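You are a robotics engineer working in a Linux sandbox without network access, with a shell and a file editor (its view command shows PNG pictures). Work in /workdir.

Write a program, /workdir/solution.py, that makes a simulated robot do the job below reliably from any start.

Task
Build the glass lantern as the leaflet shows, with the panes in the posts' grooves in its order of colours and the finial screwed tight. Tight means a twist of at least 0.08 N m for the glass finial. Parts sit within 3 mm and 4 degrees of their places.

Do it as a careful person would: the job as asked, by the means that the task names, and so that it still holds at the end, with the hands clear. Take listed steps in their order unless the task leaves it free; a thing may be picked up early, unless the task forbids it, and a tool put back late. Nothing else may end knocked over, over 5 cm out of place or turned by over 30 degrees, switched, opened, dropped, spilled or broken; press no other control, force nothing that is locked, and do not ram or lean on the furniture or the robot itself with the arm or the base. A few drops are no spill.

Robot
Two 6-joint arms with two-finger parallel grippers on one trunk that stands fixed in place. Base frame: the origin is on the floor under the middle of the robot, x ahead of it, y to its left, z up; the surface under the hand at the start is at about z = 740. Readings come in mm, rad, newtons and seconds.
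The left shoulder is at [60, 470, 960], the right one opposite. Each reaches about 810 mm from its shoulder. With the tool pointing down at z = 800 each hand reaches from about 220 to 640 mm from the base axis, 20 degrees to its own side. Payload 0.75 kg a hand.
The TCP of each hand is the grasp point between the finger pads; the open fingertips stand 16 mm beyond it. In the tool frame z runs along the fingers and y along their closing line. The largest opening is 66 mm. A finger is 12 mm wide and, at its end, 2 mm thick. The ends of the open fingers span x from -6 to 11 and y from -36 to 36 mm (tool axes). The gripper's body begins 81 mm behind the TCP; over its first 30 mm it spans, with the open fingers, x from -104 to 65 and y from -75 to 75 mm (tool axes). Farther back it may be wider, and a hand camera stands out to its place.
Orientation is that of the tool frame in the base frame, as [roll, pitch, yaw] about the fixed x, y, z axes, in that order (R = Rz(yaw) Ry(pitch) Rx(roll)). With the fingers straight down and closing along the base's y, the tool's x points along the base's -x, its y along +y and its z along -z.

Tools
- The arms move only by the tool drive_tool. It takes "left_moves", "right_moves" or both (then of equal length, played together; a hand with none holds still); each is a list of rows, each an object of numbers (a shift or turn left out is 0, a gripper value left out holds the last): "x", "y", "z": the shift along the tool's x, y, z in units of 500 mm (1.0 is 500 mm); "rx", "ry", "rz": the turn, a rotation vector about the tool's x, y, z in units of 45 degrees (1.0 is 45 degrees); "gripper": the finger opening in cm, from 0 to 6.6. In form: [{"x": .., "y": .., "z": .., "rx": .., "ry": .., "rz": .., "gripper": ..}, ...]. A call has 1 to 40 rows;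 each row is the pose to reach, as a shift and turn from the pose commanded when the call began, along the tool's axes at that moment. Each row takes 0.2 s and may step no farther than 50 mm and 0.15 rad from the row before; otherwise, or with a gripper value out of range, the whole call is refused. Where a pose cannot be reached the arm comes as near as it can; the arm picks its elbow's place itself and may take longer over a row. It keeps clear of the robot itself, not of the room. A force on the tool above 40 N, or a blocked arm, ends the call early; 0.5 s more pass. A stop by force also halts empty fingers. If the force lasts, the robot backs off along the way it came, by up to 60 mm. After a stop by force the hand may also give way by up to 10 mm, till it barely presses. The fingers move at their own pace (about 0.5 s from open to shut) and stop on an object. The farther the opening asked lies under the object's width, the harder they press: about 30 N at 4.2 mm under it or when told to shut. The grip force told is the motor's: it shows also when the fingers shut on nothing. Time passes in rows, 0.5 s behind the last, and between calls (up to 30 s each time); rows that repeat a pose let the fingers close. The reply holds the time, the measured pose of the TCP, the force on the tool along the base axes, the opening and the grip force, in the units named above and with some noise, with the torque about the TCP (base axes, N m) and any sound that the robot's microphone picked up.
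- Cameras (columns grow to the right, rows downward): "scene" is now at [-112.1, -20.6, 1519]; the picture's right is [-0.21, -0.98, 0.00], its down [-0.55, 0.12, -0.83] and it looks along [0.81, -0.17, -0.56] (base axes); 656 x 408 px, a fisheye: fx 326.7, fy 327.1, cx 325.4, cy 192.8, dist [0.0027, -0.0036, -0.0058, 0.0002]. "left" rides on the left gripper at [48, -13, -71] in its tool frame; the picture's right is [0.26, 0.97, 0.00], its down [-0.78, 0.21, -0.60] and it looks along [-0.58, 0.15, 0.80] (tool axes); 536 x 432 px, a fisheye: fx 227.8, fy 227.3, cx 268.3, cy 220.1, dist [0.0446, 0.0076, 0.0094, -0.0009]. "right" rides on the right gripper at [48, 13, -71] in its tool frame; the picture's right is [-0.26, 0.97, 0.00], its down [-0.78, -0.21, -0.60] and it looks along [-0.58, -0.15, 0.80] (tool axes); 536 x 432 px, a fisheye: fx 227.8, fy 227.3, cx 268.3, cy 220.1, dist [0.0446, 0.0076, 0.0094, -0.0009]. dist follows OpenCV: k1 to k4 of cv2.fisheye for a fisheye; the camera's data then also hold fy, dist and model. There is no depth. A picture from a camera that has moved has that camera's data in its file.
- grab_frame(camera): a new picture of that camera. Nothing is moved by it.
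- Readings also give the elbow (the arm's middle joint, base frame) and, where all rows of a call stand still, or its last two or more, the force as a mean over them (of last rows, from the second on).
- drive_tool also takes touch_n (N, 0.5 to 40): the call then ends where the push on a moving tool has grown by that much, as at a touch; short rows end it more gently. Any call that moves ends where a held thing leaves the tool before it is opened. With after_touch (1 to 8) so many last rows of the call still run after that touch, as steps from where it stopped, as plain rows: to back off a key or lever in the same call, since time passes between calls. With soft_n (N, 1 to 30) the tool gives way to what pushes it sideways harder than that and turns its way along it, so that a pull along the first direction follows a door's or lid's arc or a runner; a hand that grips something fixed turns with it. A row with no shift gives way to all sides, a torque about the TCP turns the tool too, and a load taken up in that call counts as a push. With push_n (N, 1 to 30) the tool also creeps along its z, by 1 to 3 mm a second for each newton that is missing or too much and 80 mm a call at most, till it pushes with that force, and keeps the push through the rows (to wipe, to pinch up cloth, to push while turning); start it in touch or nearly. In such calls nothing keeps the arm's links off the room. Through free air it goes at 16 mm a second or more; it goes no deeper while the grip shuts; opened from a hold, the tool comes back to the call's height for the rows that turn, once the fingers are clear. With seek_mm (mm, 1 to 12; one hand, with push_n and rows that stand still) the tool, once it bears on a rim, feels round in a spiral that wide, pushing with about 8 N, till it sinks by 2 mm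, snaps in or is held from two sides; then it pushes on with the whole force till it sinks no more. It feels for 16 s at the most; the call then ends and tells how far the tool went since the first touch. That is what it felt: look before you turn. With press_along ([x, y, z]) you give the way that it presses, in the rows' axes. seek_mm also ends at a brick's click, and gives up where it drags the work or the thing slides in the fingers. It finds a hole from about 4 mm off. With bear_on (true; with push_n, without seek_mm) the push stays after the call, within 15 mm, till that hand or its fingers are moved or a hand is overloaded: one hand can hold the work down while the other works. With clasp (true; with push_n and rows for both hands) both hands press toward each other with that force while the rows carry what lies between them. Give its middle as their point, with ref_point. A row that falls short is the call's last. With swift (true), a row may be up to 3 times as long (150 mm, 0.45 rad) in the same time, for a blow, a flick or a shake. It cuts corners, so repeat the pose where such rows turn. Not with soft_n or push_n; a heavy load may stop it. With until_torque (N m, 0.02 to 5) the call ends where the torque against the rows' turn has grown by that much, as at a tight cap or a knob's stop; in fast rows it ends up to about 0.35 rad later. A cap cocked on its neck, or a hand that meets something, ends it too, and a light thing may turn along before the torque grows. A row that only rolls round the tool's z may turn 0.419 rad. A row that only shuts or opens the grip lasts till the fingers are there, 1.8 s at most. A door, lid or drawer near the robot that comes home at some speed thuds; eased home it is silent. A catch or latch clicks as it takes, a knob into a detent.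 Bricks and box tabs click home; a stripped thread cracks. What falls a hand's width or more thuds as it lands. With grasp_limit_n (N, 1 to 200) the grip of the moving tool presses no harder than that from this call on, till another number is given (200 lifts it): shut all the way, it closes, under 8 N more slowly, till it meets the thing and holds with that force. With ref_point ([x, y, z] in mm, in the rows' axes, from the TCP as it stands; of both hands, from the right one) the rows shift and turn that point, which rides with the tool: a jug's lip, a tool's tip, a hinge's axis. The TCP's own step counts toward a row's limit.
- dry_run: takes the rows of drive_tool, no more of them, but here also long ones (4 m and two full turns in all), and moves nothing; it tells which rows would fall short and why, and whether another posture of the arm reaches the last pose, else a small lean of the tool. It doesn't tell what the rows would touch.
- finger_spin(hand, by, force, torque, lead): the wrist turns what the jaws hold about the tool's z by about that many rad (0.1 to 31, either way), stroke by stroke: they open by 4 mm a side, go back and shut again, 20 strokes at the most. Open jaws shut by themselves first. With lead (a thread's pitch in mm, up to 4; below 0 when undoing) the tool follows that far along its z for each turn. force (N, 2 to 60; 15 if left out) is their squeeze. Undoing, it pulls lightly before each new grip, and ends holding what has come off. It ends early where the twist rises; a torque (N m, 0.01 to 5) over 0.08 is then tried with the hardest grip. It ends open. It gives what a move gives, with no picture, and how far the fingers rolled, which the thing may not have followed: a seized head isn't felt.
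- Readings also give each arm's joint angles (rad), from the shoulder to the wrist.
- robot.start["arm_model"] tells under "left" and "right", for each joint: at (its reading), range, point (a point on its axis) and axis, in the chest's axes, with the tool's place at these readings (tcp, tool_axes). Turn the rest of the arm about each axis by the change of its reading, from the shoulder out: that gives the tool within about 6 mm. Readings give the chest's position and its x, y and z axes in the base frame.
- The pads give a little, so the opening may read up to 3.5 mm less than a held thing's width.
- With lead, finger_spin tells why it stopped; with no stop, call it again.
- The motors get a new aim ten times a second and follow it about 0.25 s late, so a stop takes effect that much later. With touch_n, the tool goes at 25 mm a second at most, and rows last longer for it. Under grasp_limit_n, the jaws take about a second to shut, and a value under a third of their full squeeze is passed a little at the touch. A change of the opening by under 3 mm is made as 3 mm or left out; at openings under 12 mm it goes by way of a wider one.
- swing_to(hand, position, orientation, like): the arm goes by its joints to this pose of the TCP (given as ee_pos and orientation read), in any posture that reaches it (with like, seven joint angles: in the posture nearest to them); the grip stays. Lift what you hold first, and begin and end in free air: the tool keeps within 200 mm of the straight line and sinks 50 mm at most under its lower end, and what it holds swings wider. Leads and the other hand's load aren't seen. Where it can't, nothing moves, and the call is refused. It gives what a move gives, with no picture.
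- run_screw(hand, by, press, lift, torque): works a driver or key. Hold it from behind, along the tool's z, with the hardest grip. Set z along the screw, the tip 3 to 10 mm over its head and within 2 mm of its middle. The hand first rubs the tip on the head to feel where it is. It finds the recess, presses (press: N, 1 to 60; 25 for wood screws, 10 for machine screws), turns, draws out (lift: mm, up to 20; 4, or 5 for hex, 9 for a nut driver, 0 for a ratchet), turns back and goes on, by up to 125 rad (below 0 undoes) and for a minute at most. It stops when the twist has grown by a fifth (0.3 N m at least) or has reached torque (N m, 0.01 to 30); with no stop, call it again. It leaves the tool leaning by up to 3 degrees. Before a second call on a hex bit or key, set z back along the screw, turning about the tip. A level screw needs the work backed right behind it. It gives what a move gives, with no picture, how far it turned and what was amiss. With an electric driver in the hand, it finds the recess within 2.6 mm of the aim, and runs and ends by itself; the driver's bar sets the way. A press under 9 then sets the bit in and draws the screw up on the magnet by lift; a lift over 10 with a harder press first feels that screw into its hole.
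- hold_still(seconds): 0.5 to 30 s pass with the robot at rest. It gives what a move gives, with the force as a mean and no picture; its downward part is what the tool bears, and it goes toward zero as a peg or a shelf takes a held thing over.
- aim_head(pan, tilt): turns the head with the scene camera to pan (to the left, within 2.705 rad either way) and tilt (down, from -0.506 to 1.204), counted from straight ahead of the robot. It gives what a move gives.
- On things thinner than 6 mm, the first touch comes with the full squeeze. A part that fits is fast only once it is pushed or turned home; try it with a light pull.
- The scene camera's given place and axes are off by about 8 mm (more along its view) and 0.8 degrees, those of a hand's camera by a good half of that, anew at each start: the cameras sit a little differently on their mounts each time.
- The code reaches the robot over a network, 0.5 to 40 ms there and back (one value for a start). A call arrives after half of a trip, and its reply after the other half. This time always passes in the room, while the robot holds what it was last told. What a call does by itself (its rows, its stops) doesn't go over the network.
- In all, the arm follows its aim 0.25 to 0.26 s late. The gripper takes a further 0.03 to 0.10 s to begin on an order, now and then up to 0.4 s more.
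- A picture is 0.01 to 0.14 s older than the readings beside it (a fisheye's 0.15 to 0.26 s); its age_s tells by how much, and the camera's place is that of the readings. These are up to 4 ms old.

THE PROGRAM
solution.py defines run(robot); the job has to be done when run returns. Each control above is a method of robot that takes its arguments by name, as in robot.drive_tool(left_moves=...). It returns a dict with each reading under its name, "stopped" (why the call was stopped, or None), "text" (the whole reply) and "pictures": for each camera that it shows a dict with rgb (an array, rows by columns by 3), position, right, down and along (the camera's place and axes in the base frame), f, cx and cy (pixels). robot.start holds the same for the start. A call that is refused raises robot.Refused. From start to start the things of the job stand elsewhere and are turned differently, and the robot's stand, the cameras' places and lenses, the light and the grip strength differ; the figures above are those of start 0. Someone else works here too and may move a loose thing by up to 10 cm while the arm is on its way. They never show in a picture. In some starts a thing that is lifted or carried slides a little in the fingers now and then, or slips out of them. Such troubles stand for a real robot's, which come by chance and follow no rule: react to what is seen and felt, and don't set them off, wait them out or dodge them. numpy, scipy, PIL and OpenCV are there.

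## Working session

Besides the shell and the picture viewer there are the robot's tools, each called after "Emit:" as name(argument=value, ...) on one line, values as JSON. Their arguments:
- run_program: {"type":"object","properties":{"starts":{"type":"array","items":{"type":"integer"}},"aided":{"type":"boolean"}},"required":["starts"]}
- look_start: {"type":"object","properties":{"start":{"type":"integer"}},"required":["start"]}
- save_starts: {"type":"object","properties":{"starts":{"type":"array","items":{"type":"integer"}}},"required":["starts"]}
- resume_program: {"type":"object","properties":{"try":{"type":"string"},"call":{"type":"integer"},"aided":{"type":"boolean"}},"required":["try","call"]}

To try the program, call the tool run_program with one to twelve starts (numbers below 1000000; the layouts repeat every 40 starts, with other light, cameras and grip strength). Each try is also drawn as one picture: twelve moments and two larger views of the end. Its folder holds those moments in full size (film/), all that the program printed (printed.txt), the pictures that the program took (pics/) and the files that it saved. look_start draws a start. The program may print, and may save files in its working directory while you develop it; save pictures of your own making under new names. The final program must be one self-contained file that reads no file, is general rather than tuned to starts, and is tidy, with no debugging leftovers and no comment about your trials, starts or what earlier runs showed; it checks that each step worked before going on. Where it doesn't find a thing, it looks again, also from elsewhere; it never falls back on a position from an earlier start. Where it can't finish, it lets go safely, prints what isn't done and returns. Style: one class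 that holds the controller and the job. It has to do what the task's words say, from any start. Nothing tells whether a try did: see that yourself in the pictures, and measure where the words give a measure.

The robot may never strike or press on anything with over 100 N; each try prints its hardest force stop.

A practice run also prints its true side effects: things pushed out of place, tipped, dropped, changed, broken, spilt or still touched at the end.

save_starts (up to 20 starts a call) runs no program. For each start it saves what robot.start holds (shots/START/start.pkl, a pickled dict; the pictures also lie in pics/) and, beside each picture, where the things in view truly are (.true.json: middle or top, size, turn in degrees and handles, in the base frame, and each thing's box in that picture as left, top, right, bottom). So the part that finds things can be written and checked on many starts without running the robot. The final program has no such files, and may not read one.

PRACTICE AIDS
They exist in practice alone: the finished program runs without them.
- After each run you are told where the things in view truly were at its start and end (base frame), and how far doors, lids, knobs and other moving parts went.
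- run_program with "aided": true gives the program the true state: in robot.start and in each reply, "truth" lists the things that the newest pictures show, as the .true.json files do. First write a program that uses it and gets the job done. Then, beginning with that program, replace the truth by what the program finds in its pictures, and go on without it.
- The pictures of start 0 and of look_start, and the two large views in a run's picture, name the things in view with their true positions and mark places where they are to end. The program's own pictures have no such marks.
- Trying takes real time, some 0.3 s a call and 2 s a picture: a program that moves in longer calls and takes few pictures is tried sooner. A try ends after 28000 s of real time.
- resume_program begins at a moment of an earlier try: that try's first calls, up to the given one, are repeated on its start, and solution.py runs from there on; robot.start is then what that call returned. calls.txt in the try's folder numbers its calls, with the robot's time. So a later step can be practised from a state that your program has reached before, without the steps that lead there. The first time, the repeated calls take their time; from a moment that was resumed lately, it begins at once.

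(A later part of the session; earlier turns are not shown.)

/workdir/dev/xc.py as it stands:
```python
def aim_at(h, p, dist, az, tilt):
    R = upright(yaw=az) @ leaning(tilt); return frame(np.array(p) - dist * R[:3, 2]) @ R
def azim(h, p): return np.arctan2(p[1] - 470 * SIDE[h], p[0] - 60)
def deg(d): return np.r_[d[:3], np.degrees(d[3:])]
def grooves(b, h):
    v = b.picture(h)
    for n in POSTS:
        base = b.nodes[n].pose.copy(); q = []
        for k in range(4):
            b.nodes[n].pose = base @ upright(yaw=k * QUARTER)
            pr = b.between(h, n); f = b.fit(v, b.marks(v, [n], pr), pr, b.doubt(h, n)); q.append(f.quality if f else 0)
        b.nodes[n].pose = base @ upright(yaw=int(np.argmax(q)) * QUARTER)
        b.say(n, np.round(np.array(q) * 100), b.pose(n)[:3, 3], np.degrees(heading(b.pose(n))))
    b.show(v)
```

```bash
cd /workdir; ls; wc -l src/*.py dev/*.py; cat dev/mk.sh dev/res.sh dev/lg.sh; cat src/a_head.py
```

```text
__pycache__
dev
pics
runs
shots
solution.py
src
start0
tmp
   344 src/a_head.py
   145 src/b_state.py
   288 src/c_vision.py
   165 src/d_move.py
   209 src/e_plan.py
   111 src/f_find.py
   300 src/g_handle.py
    50 src/h_job.py
    14 dev/a1.py
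     6 dev/a2.py
    21 dev/a3.py
    28 dev/a4.py
    24 dev/a5.py
    20 dev/a6.py
    14 dev/a7.py
    18 dev/a8.py
    48 dev/a9.py
    11 dev/b1.py
    15 dev/b2.py
    20 dev/b3.py
    22 dev/b4.py
    13 dev/b5.py
    49 dev/ba.py
    58 dev/base.py
    57 dev/dbg.py
    17 dev/dk.py
    30 dev/e1.py
    26 dev/e2.py
    16 dev/e3.py
     8 dev/ed.py
    47 dev/fing.py
    20 dev/g1.py
    21 dev/g2.py
    28 dev/g3.py
    16 dev/k1.py
    20 dev/lay.py
    20 dev/mock.py
    12 dev/montage.py
    23 dev/o1.py
    20 dev/off.py
    24 dev/p1.py
    15 dev/p2.py
    22 dev/p3.py
    22 dev/p4.py
    13 dev/plot.py
    26 dev/rv.py
    10 dev/s1.py
    25 dev/s2.py
     7 dev/s3.py
    40 dev/sf.py
    14 dev/sh.py
    15 dev/shm.py
     6 dev/t1.py
    23 dev/tab.py
   150 dev/vis.py
    49 dev/x1.py
    18 dev/x10.py
    32 dev/x11.py
    26 dev/x2.py
    48 dev/x3.py
    20 dev/x4.py
     5 dev/x5.py
    11 dev/x6.py
    18 dev/x7.py
    15 dev/x8.py
     5 dev/x9.py
    14 dev/xc.py
     6 dev/z1.py
  3053 total
#!/bin/bash
cd /workdir; cat src/[a-z]_*.py dev/dbg.py $1 > solution.py; python -m py_compile solution.py && wc -l solution.py
#!/bin/bash
# res.sh RUN CALL xN.py
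cd /workdir; dev/mk.sh "dev/xc.py dev/$3"; echo "RESUME='$1/state$2.pkl'" >> solution.py
#!/bin/bash
grep -v " look " /workdir/runs/$1/dbg.txt | grep -v "'touch_n': 12} None" | sed 's/array//g; s/np.True_/T/g; s/np.False_/F/g; s/True/T/g; s/NOTE //; s/  */ /g; s/\[ /[/g' | cut -c1-${2:-170}
"""Builds the glass lantern: tea light, four posts, four panes, roof and finial.

The arms are soft and read some degrees off, so one Kalman filter holds the pose of every
part together with the errors of joints and cameras.  It is fed by fitting edge models of
the parts to the pictures.  The last millimetre of each fit is found by touch.
Units: mm, rad, N.  Poses are 4x4 matrices; a part's origin is the middle of its foot.
"""
from contextlib import contextmanager
from functools import cache
from itertools import permutations, product
from types import SimpleNamespace

import cv2
import numpy as np
from scipy.spatial import ConvexHull
from scipy.spatial.transform import Rotation

SIDE = {"left": 1, "right": -1}
TOOLS = [f"{hand} tool" for hand in SIDE]
TABLE = 740.0
QUARTER = np.pi / 2

# The arms: link lengths, joint limits with a reserve, how far each joint sags and sticks, and N mm per rad.
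SHOULDER, UPPER_ARM, FOREARM, HAND = (60.0, 470.0, 960.0), (59.5, 0.0, 300.0), 300.0, 199.8
JOINT_LOW = np.array([-2.0, -1.5, 0.5, -2.7, 0.18, -2.95])
JOINT_HIGH = np.array([2.4, 1.2, 2.9, 2.7, 2.15, 2.95])
SAG = np.array([0.0, 0.020, 0.009, 0.0, 0.0, 0.0])
STICK = np.array([0.0045, 0.012, 0.006, 0.0015, 0.0015, 0.0035])
STIFFNESS = np.array([80e3, 230e3, 170e3, 85e3, 100e3, 25e3])
OPEN = 66.0
PAD = (2.5, 0.0, 8.0)

# Edges of one finger that its own camera sees (tool axes, y from the pad).
FINGER_EDGES = np.array([
    [[6.1, 0.17, 16.86], [-0.35, 0.04, 16.58]], [[-3.08, 0.41, 13.1], [-24.94, 6.37, -48.7]],
    [[8.22, 3.3, 14.78], [17.74, 22.78, -31.64]], [[9.08, 6.48, -40.32], [6.63, 4.29, -25.24]],
    [[11.2, 6.74, -44.32], [17.4, 7.38, -50.85]], [[14.31, 7.75, -55.22], [6.66, 7.72, -55.23]]])

# The parts.
PLINTH_HEIGHT, SOCKET, TENON, POST_LENGTH = 24.0, 43.0, 14.0, 129.0
PANE_WIDTH, PANE_HEIGHT, SKIRT, BOSS, STUD = 77.0, 113.0, 8.0, 43.0, 8.0
# The finial: its height on the roof when home, the thread's length, the twist to reach (N m), half a wrist stroke.
FINIAL_HOME, THREAD, TWIST, STROKE = 45.5, 6.5, 0.15, 2.8
POSTS = [f"post {i}" for i in range(4)]
PANES = [f"pane {i}" for i in range(4)]
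LARGE, SMALL = ("plinth", "roof", "pane stand", "post stand"), ("tea light", "finial")
LOOSE = ("roof", "tea light", "finial")
# Places on the table that are kept free, and for what.
PLACES = {"site": "plinth", "stand's home": "pane stand", "stand's goal": "pane stand"}
# The leaflet: colours round the lantern, anticlockwise from above, and the order of fitting.
AROUND = ("teal", "yellow", "red", "blue")
FITTING = ("blue", "red", "yellow", "teal")

# Colours against the table's white, as logs: brightness, red / green, green / blue; mean and spread.
COLOURS = {
    "walnut": ((-0.85, 0.27, 0.24), (0.25, 0.08, 0.10)),
    "oak": ((-0.60, 0.23, 0.40), (0.35, 0.09, 0.14)),
    "pine": ((-0.35, 0.17, 0.30), (0.25, 0.07, 0.10)),
    "slate": ((-1.15, 0.00, -0.02), (0.30, 0.07, 0.08)),
    "ivory": ((0.08, 0.04, 0.08), (0.10, 0.04, 0.05)),
    "flame": ((-0.35, 0.22, 0.70), (0.35, 0.15, 0.40)),
    "yellow": ((-0.50, 0.21, 0.85), (0.35, 0.12, 0.25)),
    "red": ((-1.15, 0.90, 0.42), (0.40, 0.35, 0.25)),
    "blue": ((-0.75, -0.22, -0.55), (0.40, 0.20, 0.30)),
    "teal": ((-0.55, -0.70, 0.03), (0.45, 0.35, 0.13)),
}


class Setback(Exception):
    """A step did not work."""


def frame(p=(0, 0, 0), turn=(0, 0, 0)):
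    """Pose from a position and a rotation vector; both may be stacked."""
    p, turn = np.broadcast_arrays(np.asarray(p, float), np.asarray(turn, float))
    m = np.zeros(p.shape[:-1] + (4, 4))
    m[..., :3, :3], m[..., :3, 3], m[..., 3, 3] = Rotation.from_rotvec(turn.copy()).as_matrix(), p, 1
    return m


def upright(x=0.0, y=0.0, z=0.0, yaw=0.0):
    """Level pose from a position and a heading, or a stack of them."""
    x, y, z, yaw = np.broadcast_arrays(x, y, z, yaw)
    return frame(np.stack([x, y, z], -1), yaw[..., None] * np.array([0.0, 0.0, 1.0]))


def twist(v):
    return frame(v[..., :3], v[..., 3:])


def untwist(m):
    return np.r_[m[:3, 3], Rotation.from_matrix(m[:3, :3]).as_rotvec()]


def inv(m):
    return np.linalg.inv(m)


def carry(m, points):
    return points @ np.swapaxes(m[..., :3, :3], -1, -2) + m[..., None, :3, 3]


def adjoint(m):
    out = np.zeros((6, 6))
    out[:3, :3] = out[3:, 3:] = m[:3, :3]
    out[:3, 3:] = np.cross(m[:3, 3], m[:3, :3].T).T
    return out


def spin(axis, angle):
    """Rotation matrix about x, y or z (0, 1, 2)."""
    i, j, m = (axis + 1) % 3, (axis + 2) % 3, np.eye(3)
    m[i, i] = m[j, j] = np.cos(angle)
    m[j, i], m[i, j] = np.sin(angle), -np.sin(angle)
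    return m


def heading(m):
    return np.arctan2(m[1, 0], m[0, 0])


def wrap(angle, period=2 * np.pi):
    return (angle + period / 2) % period - period / 2


def forward(hand, q):
    """Tool pose, and a point on and the direction of each joint's axis."""
    s, r, p = -SIDE[hand], np.eye(3), np.multiply(SHOULDER, (1, SIDE[hand], 1))
    links = ((2, s, (0, 0, 0)), (1, 1, UPPER_ARM), (1, 1, (0, 0, FOREARM)),
             (2, s, (0, 0, 0)), (1, 1, (0, 0, 0)), (2, s, (0, 0, HAND)))
    points, axes, tool = [], [], np.eye(4)
    for angle, (axis, sign, link) in zip(q, links):
        points.append(p)
        axes.append(sign * r[:, axis])
        r = r @ spin(axis, sign * angle)
        p = p + r @ link
    tool[:3, :3], tool[:3, 3] = r, p
    return tool, np.array(points), np.array(axes)


def inverse(hand, tool):
    """Joint angles (elbow up) for a tool pose, or for a stack of them; out of reach the arm is stretched."""
    s, upper, bend = -SIDE[hand], np.hypot(UPPER_ARM[0], UPPER_ARM[2]), np.arctan2(UPPER_ARM[0], UPPER_ARM[2])
    x, y, z = (tool[..., :3, 3] - HAND * tool[..., :3, 2] - np.multiply(SHOULDER, (1, SIDE[hand], 1))).T
    elbow = np.arccos(np.clip((x * x + y * y + z * z - upper ** 2 - FOREARM ** 2) / (2 * upper * FOREARM), -1, 1))
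    waist = np.arctan2(y, x)
    lift = np.arctan2(np.hypot(x, y), z) - np.arctan2(FOREARM * np.sin(elbow), upper + FOREARM * np.cos(elbow))
    a, b, c = (tool[..., i, :3].T for i in range(3))
    a, b = np.cos(waist) * a + np.sin(waist) * b, np.cos(waist) * b - np.sin(waist) * a
    a, c = np.cos(lift + elbow) * a - np.sin(lift + elbow) * c, np.sin(lift + elbow) * a + np.cos(lift + elbow) * c
    return np.array([s * waist, lift - bend, elbow + bend, s * np.arctan2(b[2], a[2]),
                     np.arccos(np.clip(c[2], -1, 1)), s * np.arctan2(c[1], -c[0])]).T


def mount(hand):
    """Where a hand's camera is meant to sit on the tool."""
    s, m = SIDE[hand], frame((48, -13 * SIDE[hand], -70.5))
    axes = [[0.2555 * s, -0.7755, -0.578], [0.967, 0.2055 * s, 0.153 * s], [0.0, -0.5975, 0.802]]
    m[:3, :3] = Rotation.from_matrix(axes).as_matrix()
    return m


def square(hx, hy, z, x=0.0, y=0.0):
    return np.array([(x + hx, y + hy, z), (x - hx, y + hy, z), (x - hx, y - hy, z), (x + hx, y - hy, z)], float)


def circle(r, z):
    a = np.arange(32) * np.pi / 16
    return np.c_[r * np.cos(a), r * np.sin(a), np.full(32, z)]


def grid(*axes):
    return np.array(list(product(*axes)), float)


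def rim(corners):
    """The edges round a polygon."""
    return np.stack([corners, np.roll(corners, 1, 0)], 1)


def walls(low, high):
    """The edges of a block between two polygons."""
    return np.r_[rim(low), rim(high), np.stack([low, high], 1)]


def solid(*corners):
    """Convex body: its corners, and its faces as rows (normal, offset)."""
    corners = np.concatenate(corners)
    hull = ConvexHull(corners)
    return SimpleNamespace(corners=corners[hull.vertices], faces=np.unique(hull.equations.round(4), axis=0))


def placed(body, m):
    normals = body.faces[:, :3] @ m[:3, :3].T
    return SimpleNamespace(corners=carry(m, body.corners), faces=np.c_[normals, body.faces[:, 3] - normals @ m[:3, 3]])


def along(edges, weights, count):
    """Points spread over edges in proportion to their weights, and the edges' directions there."""
    ends = np.cumsum(weights)
    at = (np.arange(count) + 0.5) * ends[-1] / count
    i = np.searchsorted(ends, at)
    run = edges[i, 1] - edges[i, 0]
    return edges[i, 1] - run * ((ends[i] - at) / weights[i])[:, None], run / np.linalg.norm(run, axis=1)[:, None]


def shape(edges, solids, paint, outlines=(), period=2 * np.pi):
    """A part's model.  Paint maps colours to points in the part; outlines are its round bodies."""
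    edges = np.concatenate(edges)
    lengths = np.linalg.norm(edges[:, 1] - edges[:, 0], axis=1)
    cloud = np.concatenate([along(edges, lengths, int(lengths.sum() / 6))[0]] + [s.corners for s in solids])
    return SimpleNamespace(edges=edges, solids=solids, paint=paint, outlines=outlines, period=period, cloud=cloud)


def block(hx, hy, height, paint):
    low, high = square(hx, hy, 0), square(hx, hy, height)
    return shape([walls(low, high)], [solid(low, high)], paint, period=np.pi)


def make_shapes():
    h = PLINTH_HEIGHT
    low, high = square(64, 64, 0), square(64, 64, h)
    sockets = [rim(square(5.9, 5.9, h, x, y)) for x, y, _ in square(SOCKET, SOCKET, 0)]
    ring = [rim(circle(22.4, h + 6)), rim(circle(19.9, h + 6))]
    spots = grid((-54, -27, 0, 27, 54), (-54, -27, 0, 27, 54), (h,))
    plinth = shape([walls(low, high)] + ring + sockets, [solid(low, high)], {"walnut": spots}, period=QUARTER)

    w, g, e = 9.0, 2.7, 4.1
    section = np.array([(w, w), (g, w), (g, e), (-g, e), (-g, w), (-w, w), (-w, -w), (w, -w), (w, -g), (e, -g), (e, g), (w, g)])
    foot, top = (np.c_[section, np.full(12, z)] for z in (TENON, POST_LENGTH))
    post = shape([rim(top), rim(square(w, w, TENON)), np.stack([foot, top], 1)[[0, 1, 4, 5, 6, 7, 8, 11]]],
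                 [solid(square(w, w, TENON), square(w, w, POST_LENGTH)), solid(square(5, 5, 0), square(5, 5, TENON))],
                 {"oak": grid((-7, 7), (-7, 7), (50, 90, 127))})

    hem, low, high = square(55.4, 55.4, 0), square(58, 58, SKIRT), square(58, 58, 11)
    flat, boss = square(39.7, 39.7, 23.6), solid(circle(15.9, 23.6), circle(15.9, BOSS))
    roof = shape([rim(hem), walls(low, high), rim(flat), rim(circle(15.9, BOSS))],
                 [solid(hem, hem + (0, 0, SKIRT)), solid(low, high), solid(square(52, 52, 11), flat), boss,
                  solid(square(2, 2, BOSS), square(2, 2, BOSS + STUD))],
                 {"slate": grid((-51, -25, 25, 51), (-51, -25, 25, 51), (9,))}, [boss], QUARTER)

    body = solid(circle(19.2, 0), circle(19.2, 18.2))
    light = shape([rim(circle(19.2, 18.2))], [body, solid(square(3, 3, 18), square(2, 2, 38))],
                  {"ivory": circle(14, 18)[::4], "flame": grid((0,), (0,), (24, 27, 30, 33))}, [body], 0)

    knob = solid(circle(9, 9), circle(14, 12.7), circle(14, 22), circle(10, 26), circle(4, 28))
    finial = shape([rim(circle(8.9, 0)), rim(circle(14, 22))], [knob, solid(circle(8.9, 0), circle(8.9, 9))],
                   {"teal": np.r_[circle(9, 20)[::4], [(0, 0, 23)]]}, [knob], 0)

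    return {"plinth": plinth, "post": post, "roof": roof, "tea light": light, "finial": finial,
            "pane": block(PANE_WIDTH / 2, 2, PANE_HEIGHT, {"glass": grid((-28, 0, 28), (0,), (60, 100))}),
            "post stand": block(110, 35, 22, {"pine": grid((-100, -55, 0, 55, 100), (-26, 26), (22,))}),
            "pane stand": block(108, 60, 26, {"pine": grid((-100, 0, 100), (-53, 0, 53), (26,))})}


@cache
def finger_solids(opening):
    out = []
    for s in (1, -1):
        blade = np.array([(-2, 0, 17), (7.6, 0, 17), (-2, 2.4, 17), (7.6, 2.4, 17), (-26, 6.5, -53), (11, 6.5, -44),
                          (-26, 26, -40), (19, 25, -36), (19, 7, -53)])
        for corners in (blade, grid((-27, 21), (7, 42), (-38, -81))):
            out.append(solid((corners + (0, opening / 2, 0)) * (1, s, 1)))
    return out


@cache
def gripper_solids(hand, opening):
    rail, bracket = solid(grid((-35, 35), (-75, 75), (-81, -125))), solid(grid((-104, 40), (-30, 30), (-81, -150)))
    camera = solid(carry(mount(hand), grid((-14, 14), (-14, 14), (-22, 4))))
    return finger_solids(opening) + [rail, bracket, camera]


def leaning(tilt):
    """The tool pointing down and this much toward +x, with its camera on the low side."""
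    return frame(turn=np.multiply.outer(np.pi - np.asarray(tilt), (0, 1, 0)))


def grasps(height, width, headings, tilts, best, shifts=(0,), pad=PAD):
    """Ways to take a part by its middle at this height: tool poses in its frame, and what speaks against each."""
    turn, tilt, shift = grid(np.arange(headings) * 2 * np.pi / headings, tilts, shifts).T
    poses = upright(z=height, yaw=turn) @ upright(shift) @ leaning(tilt) @ inv(frame(pad))
    return SimpleNamespace(poses=poses, cost=np.square(tilt - best) + 0.003 * np.abs(shift), width=width,
                           opening=min(width + 20, OPEN) if width else OPEN)


def held_at(options, places):
    """The same grasps about each of several places in a part."""
    return SimpleNamespace(poses=(places[:, None] @ options.poses).reshape(-1, 4, 4), cost=np.tile(options.cost, len(places)),
                           width=options.width, opening=options.opening)


def make_grasps():
    tilts = np.array([0, 0.15, 0.3, 0.45, 0.6, 0.68, 0.75, 0.83, 0.9])
    return {"plinth": grasps(PLINTH_HEIGHT + 4, 45, 12, tilts, 0.1, pad=(4, 0, 14)),
            "tea light": grasps(16, 38, 24, tilts, 0.1, pad=(3, 0, 10)),
            "post": grasps(POST_LENGTH - 21, 18, 4, tilts, 0.2),
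            "pane": grasps(PANE_HEIGHT - 17, 4, 2, tilts[:5], 0.15, (0, -15)),
            "roof": grasps(36, 32, 12, tilts, 0.1),
            "finial": grasps(18, 28, 24, tilts, 0.0, pad=(2, 0, 11)),
            "screwing": grasps(17, 28, 24, (0,), 0.0, pad=(0, 0, 8)),
            "pulling": grasps(55, 4, 1, tilts[3:7], 0.5, (-22,)),
            "pushing": grasps(13, 0, 1, tilts[2:7], 0.4, (-5,), pad=(-2, 0, 17))}


# Where the parts belong, in the plinth's frame.
QUARTERS = upright(yaw=np.arange(4) * QUARTER)
POST_SEATS = QUARTERS @ upright(-SOCKET, -SOCKET, PLINTH_HEIGHT - TENON)
PANE_SEATS = (QUARTERS[:, None] @ upright(0, -SOCKET, PLINTH_HEIGHT) @ QUARTERS[::2]).reshape(8, 4, 4)
ROOF_SEATS = QUARTERS @ upright(z=PLINTH_HEIGHT - TENON + POST_LENGTH - SKIRT)
LIGHT_SEATS = upright(z=PLINTH_HEIGHT, yaw=np.arange(12) * np.pi / 6)
FINIAL_SEATS = LIGHT_SEATS @ upright(z=ROOF_SEATS[0, 2, 3] + FINIAL_HOME - PLINTH_HEIGHT)
# Close fits: their depth, the part's half diagonal, and how it is worked in.
FITS = {"post": SimpleNamespace(depth=TENON, radius=7.3, tilt=0.24, off=-3, on=1, push=1.6, caught=1.5),
        "tea light": SimpleNamespace(depth=6, radius=19.2, tilt=0.1, off=-3, on=1, push=1.6, caught=1.2),
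        "roof": SimpleNamespace(depth=SKIRT, radius=76, tilt=0.05, off=5, on=-4, push=0, caught=0)}
SEATS = {"roof": ROOF_SEATS, "tea light": LIGHT_SEATS, "finial": FINIAL_SEATS}


def project(view, points):
    """Fisheye picture coordinates of points in the camera's axes."""
    r = np.hypot(points[..., 0], points[..., 1]) + 1e-9
    t = np.arctan2(r, points[..., 2])
    k, t2 = view.dist, t * t
    d = t * (1 + t2 * (k[0] + t2 * (k[1] + t2 * (k[2] + t2 * k[3])))) / r
    return points[..., :2] * d[..., None] * view.focal + view.centre


def pixels(view, uv):
    """Row and column of each picture point, held within the picture."""
    uv = np.clip(uv + 0.5, 0, np.array(view.open.shape[::-1]) - 1).astype(int)
    return uv[..., 1], uv[..., 0]


def hidden(eye, points, solids, grown):
    """Which points lie behind or in one of the solids, each grown by that much."""
    out, rays = np.zeros(len(points), bool), points - eye
    for body in solids:
        slope = rays @ body.faces[:, :3].T + 1e-12
        t = (grown - body.faces[:, 3] - body.faces[:, :3] @ eye) / slope
        out |= np.where(slope < 0, t, 0).max(1).clip(0) < np.where(slope > 0, t, 1).min(1).clip(None, 1)
    return out
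```

```bash
cd /workdir; cat src/b_state.py src/d_move.py
```

```text
class LanternBuilder:
    """The controller and the job."""

    def __init__(self, robot):
        self.robot, self.reading = robot, robot.start
        self.random = np.random.default_rng(0)
        self.shapes, self.grasps = make_shapes(), make_grasps()
        self.nodes, self.cov = {}, np.zeros((0, 0))
        self.joints, self.aim, self.opening = {}, {}, {}
        self.doubtful, self.seated, self.held, self.last_view = set(), set(), None, None
        self.front, self.turn, self.pulls = None, 0, 0
        self.add("head", None, np.eye(4), (0, 0, 0, 0, 0, 0))
        self.add("scene", "head", np.eye(4), (6, 6, 10, 0.012, 0.012, 0.012))
        for hand in SIDE:
            self.add(f"{hand} shoulder", None, np.eye(4), (4, 4, 3, 0.001, 0.001, 0))
            self.add(f"{hand} arm", f"{hand} shoulder", np.eye(4), (0.02, 0.015, 0.015, 0.05, 0.03, 0.03))
            self.nodes[f"{hand} arm"].offset = np.zeros(6)
            self.add(f"{hand} tool", f"{hand} arm", np.eye(4), (0, 0, 0, 0, 0, 0))
            self.add(hand, f"{hand} tool", mount(hand), (3, 3, 5, 0.006, 0.006, 0.006))
        self.take(robot.start)

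    # ------------------------------------------------------------------ what is known

    def add(self, name, parent, pose, sigma, kind=None):
        """Enters a frame, whose pose is relative to its parent, with six uncertainties."""
        slot = slice(len(self.cov), len(self.cov) + 6)
        self.cov = np.pad(self.cov, (0, 6))
        self.nodes[name] = SimpleNamespace(parent=parent, pose=pose, slot=slot, offset=None, colour=None,
                                           shape=self.shapes.get(kind), grasps=self.grasps.get(kind), found=False)
        self.loosen(name, sigma)

    def loosen(self, name, sigma):
        slot = self.nodes[name].slot
        self.cov[slot, slot] += np.diag(np.square(sigma) + 1e-12)

    def reset(self, name, parent, pose, sigma):
        """Forgets what was known about a frame."""
        node = self.nodes[name]
        node.parent, node.pose = parent, pose
        self.cov[node.slot], self.cov[:, node.slot] = 0, 0
        self.loosen(name, sigma)

    def pose(self, name):
        if name is None:
            return np.eye(4)
        return self.pose(self.nodes[name].parent) @ self.nodes[name].pose

    def between(self, base, name):
        return inv(self.pose(base)) @ self.pose(name)

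    def sensitivity(self, base, name):
        """How the errors in the filter move a frame, in its own axes, against another."""
        out = np.zeros((6, len(self.cov)))
        for link, sign in ((name, 1), (base, -1)):
            while link is not None:
                node = self.nodes[link]
                if node.offset is None:
                    out[:, node.slot] += sign * adjoint(self.pose(link))
                else:
                    hand = link.split()[0]
                    _, points, axes = forward(hand, self.joints[hand] + node.offset)
                    out[:, node.slot] += sign * adjoint(self.pose(node.parent)) @ np.c_[np.cross(points, axes), axes].T
                link = node.parent
        return adjoint(inv(self.pose(name))) @ out

    def doubt(self, base, name):
        g = self.sensitivity(base, name)
        return g @ self.cov @ g.T

    def observe(self, base, name, pose, sigma):
        """Takes in that one frame has this pose in another."""
        shift = untwist(inv(self.between(base, name)) @ pose)
        self.correct(self.sensitivity(base, name), shift, np.diag(np.square(sigma)))

    def correct(self, g, shift, noise):
        """The filter's update for a measured shift, to which the errors contribute by g."""
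        gain = self.cov @ g.T @ np.linalg.inv(g @ self.cov @ g.T + noise)
        change, keep = gain @ shift, np.eye(len(self.cov)) - gain @ g
        self.cov = keep @ self.cov @ keep.T + gain @ noise @ gain.T
        for node in self.nodes.values():
            if node.offset is None:
                node.pose = node.pose @ twist(change[node.slot])
            else:
                node.offset += change[node.slot]
        self.place_arms()

    def attach(self, name, parent):
        """Lets a part ride with another frame from now on."""
        node, step = self.nodes[name], np.eye(len(self.cov))
        step[node.slot] = self.sensitivity(parent, name)
        node.pose, node.parent = self.between(parent, name), parent
        self.cov = step @ self.cov @ step.T

    def family(self, name):
        """A part and all that stand in it."""
        return [name] + [m for n, node in self.nodes.items() if node.parent == name for m in self.family(n)]

    @contextmanager
    def imagine(self, name, pose):
        """Lets a part be elsewhere for the length of a thought."""
        node = self.nodes[name]
        kept, node.pose = node.pose, pose
        try:
            yield
        finally:
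            node.pose = kept

    def parts(self, without=()):
        return [n for n, node in self.nodes.items() if node.found and n not in without]

    def place_arms(self):
        for hand in SIDE:
            node = self.nodes[f"{hand} arm"]
            node.pose = forward(hand, self.joints[hand] + node.offset)[0]

    def take(self, reply):
        """Takes in the robot's readings.  An arm that has moved has new play in its joints."""
        self.reading = reply
        for hand in SIDE:
            tool = frame(reply[f"{hand}_ee_pos"], Rotation.from_euler("xyz", reply[f"{hand}_orientation"]).as_rotvec())
            q = inverse(hand, tool)
            travel = np.abs(q - self.joints.get(hand, q + 1)).max()
            self.joints[hand], self.opening[hand] = q, reply[f"{hand}_grip_width"]
            if travel > 0.003:
                self.reset(f"{hand} tool", f"{hand} arm", np.eye(4), (0.5, 0.5, 0.5, 0.002, 0.002, 0.002))
                self.loosen(f"{hand} arm", np.full(6, 0.0007 * min(1.0, travel) ** 0.5))
        self.place_arms()
        return reply

    def solids(self, names):
        return [placed(body, self.pose(n)) for n in names for body in self.nodes[n].shape.solids]

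    def robot_solids(self, camera):
        """What of the robot can block a camera's sight."""
        out = []
        for hand in SIDE:
            tool = self.pose(f"{hand} tool")
            out += [placed(body, tool) for body in finger_solids(self.opening[hand])]
            if hand != camera:
                out += [placed(body, tool) for body in gripper_solids(hand, OPEN)[-3:]]
                _, points, _ = forward(hand, self.joints[hand])
                cube, spine = grid((-45, 45), (-45, 45), (-45, 45)), [*points[1:4], tool[:3, 3] - 130 * tool[:3, 2]]
                out += [solid(a + cube, b + cube) for a, b in zip(spine, spine[1:])]
        return out

    # ------------------------------------------------------------------ moving

    def angles(self, hand, tool=None):
        """True joint angles: the present ones, or those for a tool pose."""
        if tool is None:
            return self.joints[hand] + self.nodes[f"{hand} arm"].offset
        return inverse(hand, inv(self.pose(f"{hand} shoulder")) @ tool)

    def tool_at(self, hand, q):
        return self.pose(f"{hand} shoulder") @ forward(hand, q)[0]

    def tool(self, hand):
        return self.pose(f"{hand} tool")

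    def send(self, hand, commands, grip=None, **options):
        """Plays commanded joint angles as rows."""
        back = inv(forward(hand, self.aim[hand])[0])
        rows = []
        for q in commands:
            step = untwist(back @ forward(hand, q)[0]) / np.repeat((500, np.pi / 4), 3)
            rows.append(dict(zip(("x", "y", "z", "rx", "ry", "rz"), step.tolist())))
            if grip is not None:
                rows[-1]["gripper"] = float(grip) / 10
        stop = self.play(hand, rows, commands[-1], **options)
        if stop:
            raise Setback(stop)

    def play(self, hand, rows, end, **options):
        stop = self.take(self.robot.drive_tool(**{f"{hand}_moves": rows}, **options))["stopped"]
        self.aim[hand] = self.joints[hand] if stop else end
        return stop

    def roll(self, hand, angle, step, **options):
        """Turns the wrist alone toward an angle, counted clockwise from above.  Tells if a twist stopped it."""
        sign = -SIDE[hand]
        turn = np.clip(angle - sign * self.aim[hand][5], -36 * step, 36 * step)
        turns = np.r_[np.linspace(0, turn, 2 + int(abs(turn) / step))[1:], turn, turn]
        rows = [{"rz": float(t / (np.pi / 4))} for t in turns]
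        stop = self.play(hand, rows, self.aim[hand] + sign * turn * np.eye(6)[5], **options)
        if stop and "torque" not in stop:
            raise Setback(stop)
        return bool(stop)

    def drive(self, hand, path, grip=None, free=True, pace=40.0, **options):
        """Follows true joint angles.  Each joint is led by as much as it sticks, so that it gets there."""
        offset = self.nodes[f"{hand} arm"].offset
        at = before = self.joints[hand]
        commands = [self.aim[hand]]
        for q in path:
            change = q - offset - at
            goal = np.where(np.abs(change) > 0.0008, q - offset - SAG + STICK * np.sign(change), commands[-1])
            at = np.where(np.abs(change) > 0.0008, q - offset, at)
            last, count = commands[-1], 1
            while True:
                tools = [forward(hand, last + (goal - last) * i / count)[0] for i in range(count + 1)]
                steps = np.array([untwist(inv(a) @ b) for a, b in zip(tools, tools[1:])])
                need = max(np.linalg.norm(steps[:, :3], axis=1).max() / pace, np.linalg.norm(steps[:, 3:], axis=1).max() / 0.135)
                if need <= 1:
                    break
                count = max(count + 1, int(count * need))
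            commands += [last + (goal - last) * (i + 1) / count for i in range(count)]
        commands = commands[1:] + commands[-1:]
        for start in range(0, len(commands), 40):
            self.send(hand, commands[start:start + 40], grip, **options)
        if free:
            gain = np.clip(0.45 + 5 * np.abs(at - before).max(), 0, 1)
            self.aim[hand] = commands[-1] + gain * (self.joints[hand] - at)

    def line(self, hand, start, end, step=20.0):
        """Joint angles along a straight line between two tool poses."""
        shift = untwist(inv(start) @ end)
        count = int(max(np.linalg.norm(shift[:3]) / step, np.linalg.norm(shift[3:]) / 0.1)) + 1
        return [self.angles(hand, start @ twist(shift * (i + 1) / count)) for i in range(count)]

    def pushing(self, hand, tool, point, force):
        """The pose to aim at for the soft arm to push with this force at this point while the tool stays."""
        q = self.angles(hand, tool)
        _, points, axes = forward(hand, q)
        return self.tool_at(hand, q + np.cross(axes, point - points) @ force / STIFFNESS)

    def slide(self, hand, end, step=20.0, **options):
        self.drive(hand, self.line(hand, self.tool(hand), end, step), **options)

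    def grip(self, hand, opening, **options):
        self.send(hand, [self.aim[hand]] * 3, opening, **options)
        return self.opening[hand]

    def room(self, hand, without=()):
        """The parts that an arm must keep off, and the one that it holds."""
        held = self.family(f"{hand} tool")[1:]
        names = self.parts(list(without) + held)
        cloud = np.concatenate([carry(self.pose(n), self.nodes[n].shape.cloud) for n in names])
        load = [placed(body, self.between(f"{hand} tool", n)) for n in self.parts() if n in held
                for body in self.nodes[n].shape.solids]
        return SimpleNamespace(cloud=cloud, load=load)

    def clearance(self, hand, q, cloud, bodies):
        """Least distance of bodies on the tool, and of the arm itself, from points and from the table."""
        tool, points, _ = forward(hand, q)
        shoulder = self.pose(f"{hand} shoulder")
        tool, points = shoulder @ tool, carry(shoulder, points)
        near, least = carry(inv(tool), cloud), 60.0
        for body in bodies:
            within = near[((near > body.corners.min(0) - least) & (near < body.corners.max(0) + least)).all(1)]
            if len(within):
                least = min(least, (within @ body.faces[:, :3].T + body.faces[:, 3]).max(1).min())
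            least = min(least, (body.corners @ tool[2, :3]).min() + tool[2, 3] - TABLE + 4)
        for a, b in ((points[2], points[3]), (points[3], tool[:3, 3] - 120 * tool[:3, 2])):
            t = np.clip((cloud - a) @ (b - a) / ((b - a) @ (b - a)), 0, 1)
            least = min(least, np.linalg.norm(cloud - a - t[:, None] * (b - a), axis=1).min() - 55, b[2] - TABLE - 55)
        return least

    def travel(self, hand, end, grip=None):
        """Goes to a tool pose through free air: straight in the joints, or else over the top."""
        room, start = self.room(hand), self.angles(hand)
        low, high = np.array([JOINT_LOW, JOINT_HIGH]) + self.nodes[f"{hand} arm"].offset
        goal = np.clip(self.angles(hand, end), low, high)
        bodies = gripper_solids(hand, self.opening[hand]) + room.load
        needed = min(20, *(self.clearance(hand, q, room.cloud, bodies) - 3 for q in (start, goal)))

        def raised(q, height):
            return np.clip(self.angles(hand, upright(z=height) @ self.tool_at(hand, q)), low, high)

        def drawn_in(q, share):
            return q + share * (self.angles(hand, self.parking(hand)) - q) * (0, 1, 1, 0, 0, 0)

        routes = [[]] + [[raised(start, h), raised(goal, h)] for h in (30, 60, 100, 150)]
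        routes += [[raised(start, h), drawn_in(raised(start, h), 0.7), drawn_in(raised(goal, h), 0.7), raised(goal, h)]
                   for h in (60, 150)]
        best, best_gap = None, -np.inf
        for route in routes:
            stops = [start, *route, goal]
            gap = min(self.clearance(hand, a + (b - a) * t, room.cloud, bodies) for a, b in zip(stops, stops[1:])
                      for t in np.linspace(0, 1, 3 + int(np.abs(b - a).max() / 0.05)))
            if gap > best_gap:
                best, best_gap = stops, gap
            if gap >= needed:
                break
        if best_gap < min(needed, 5):
            raise Setback("there is no free way for the arm")
        self.drive(hand, best[1:], grip)

    def rise_clear(self, hand):
        """Draws the hand straight up until it is free."""
        room = self.room(hand)
        bodies = gripper_solids(hand, self.opening[hand]) + room.load
        for height in range(20, 160, 15):
            end = upright(z=height) @ self.tool(hand)
            if self.clearance(hand, self.angles(hand, end), room.cloud, bodies) > 12:
                break
        self.slide(hand, end, 6)

    def parking(self, hand):
        return upright(260, 470 * SIDE[hand], 1050, -0.87 * SIDE[hand]) @ leaning(0.7)

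    def park(self, hand):
        self.travel(hand, self.parking(hand))

    def unfold(self):
        """Takes both arms aside, out of the head's sight."""
        for hand in SIDE:
            self.aim[hand] = self.joints[hand] - SAG
            self.drive(hand, [self.angles(hand, self.parking(hand))], OPEN)
        self.take(self.robot.aim_head(pan=0.0, tilt=0.87))
```

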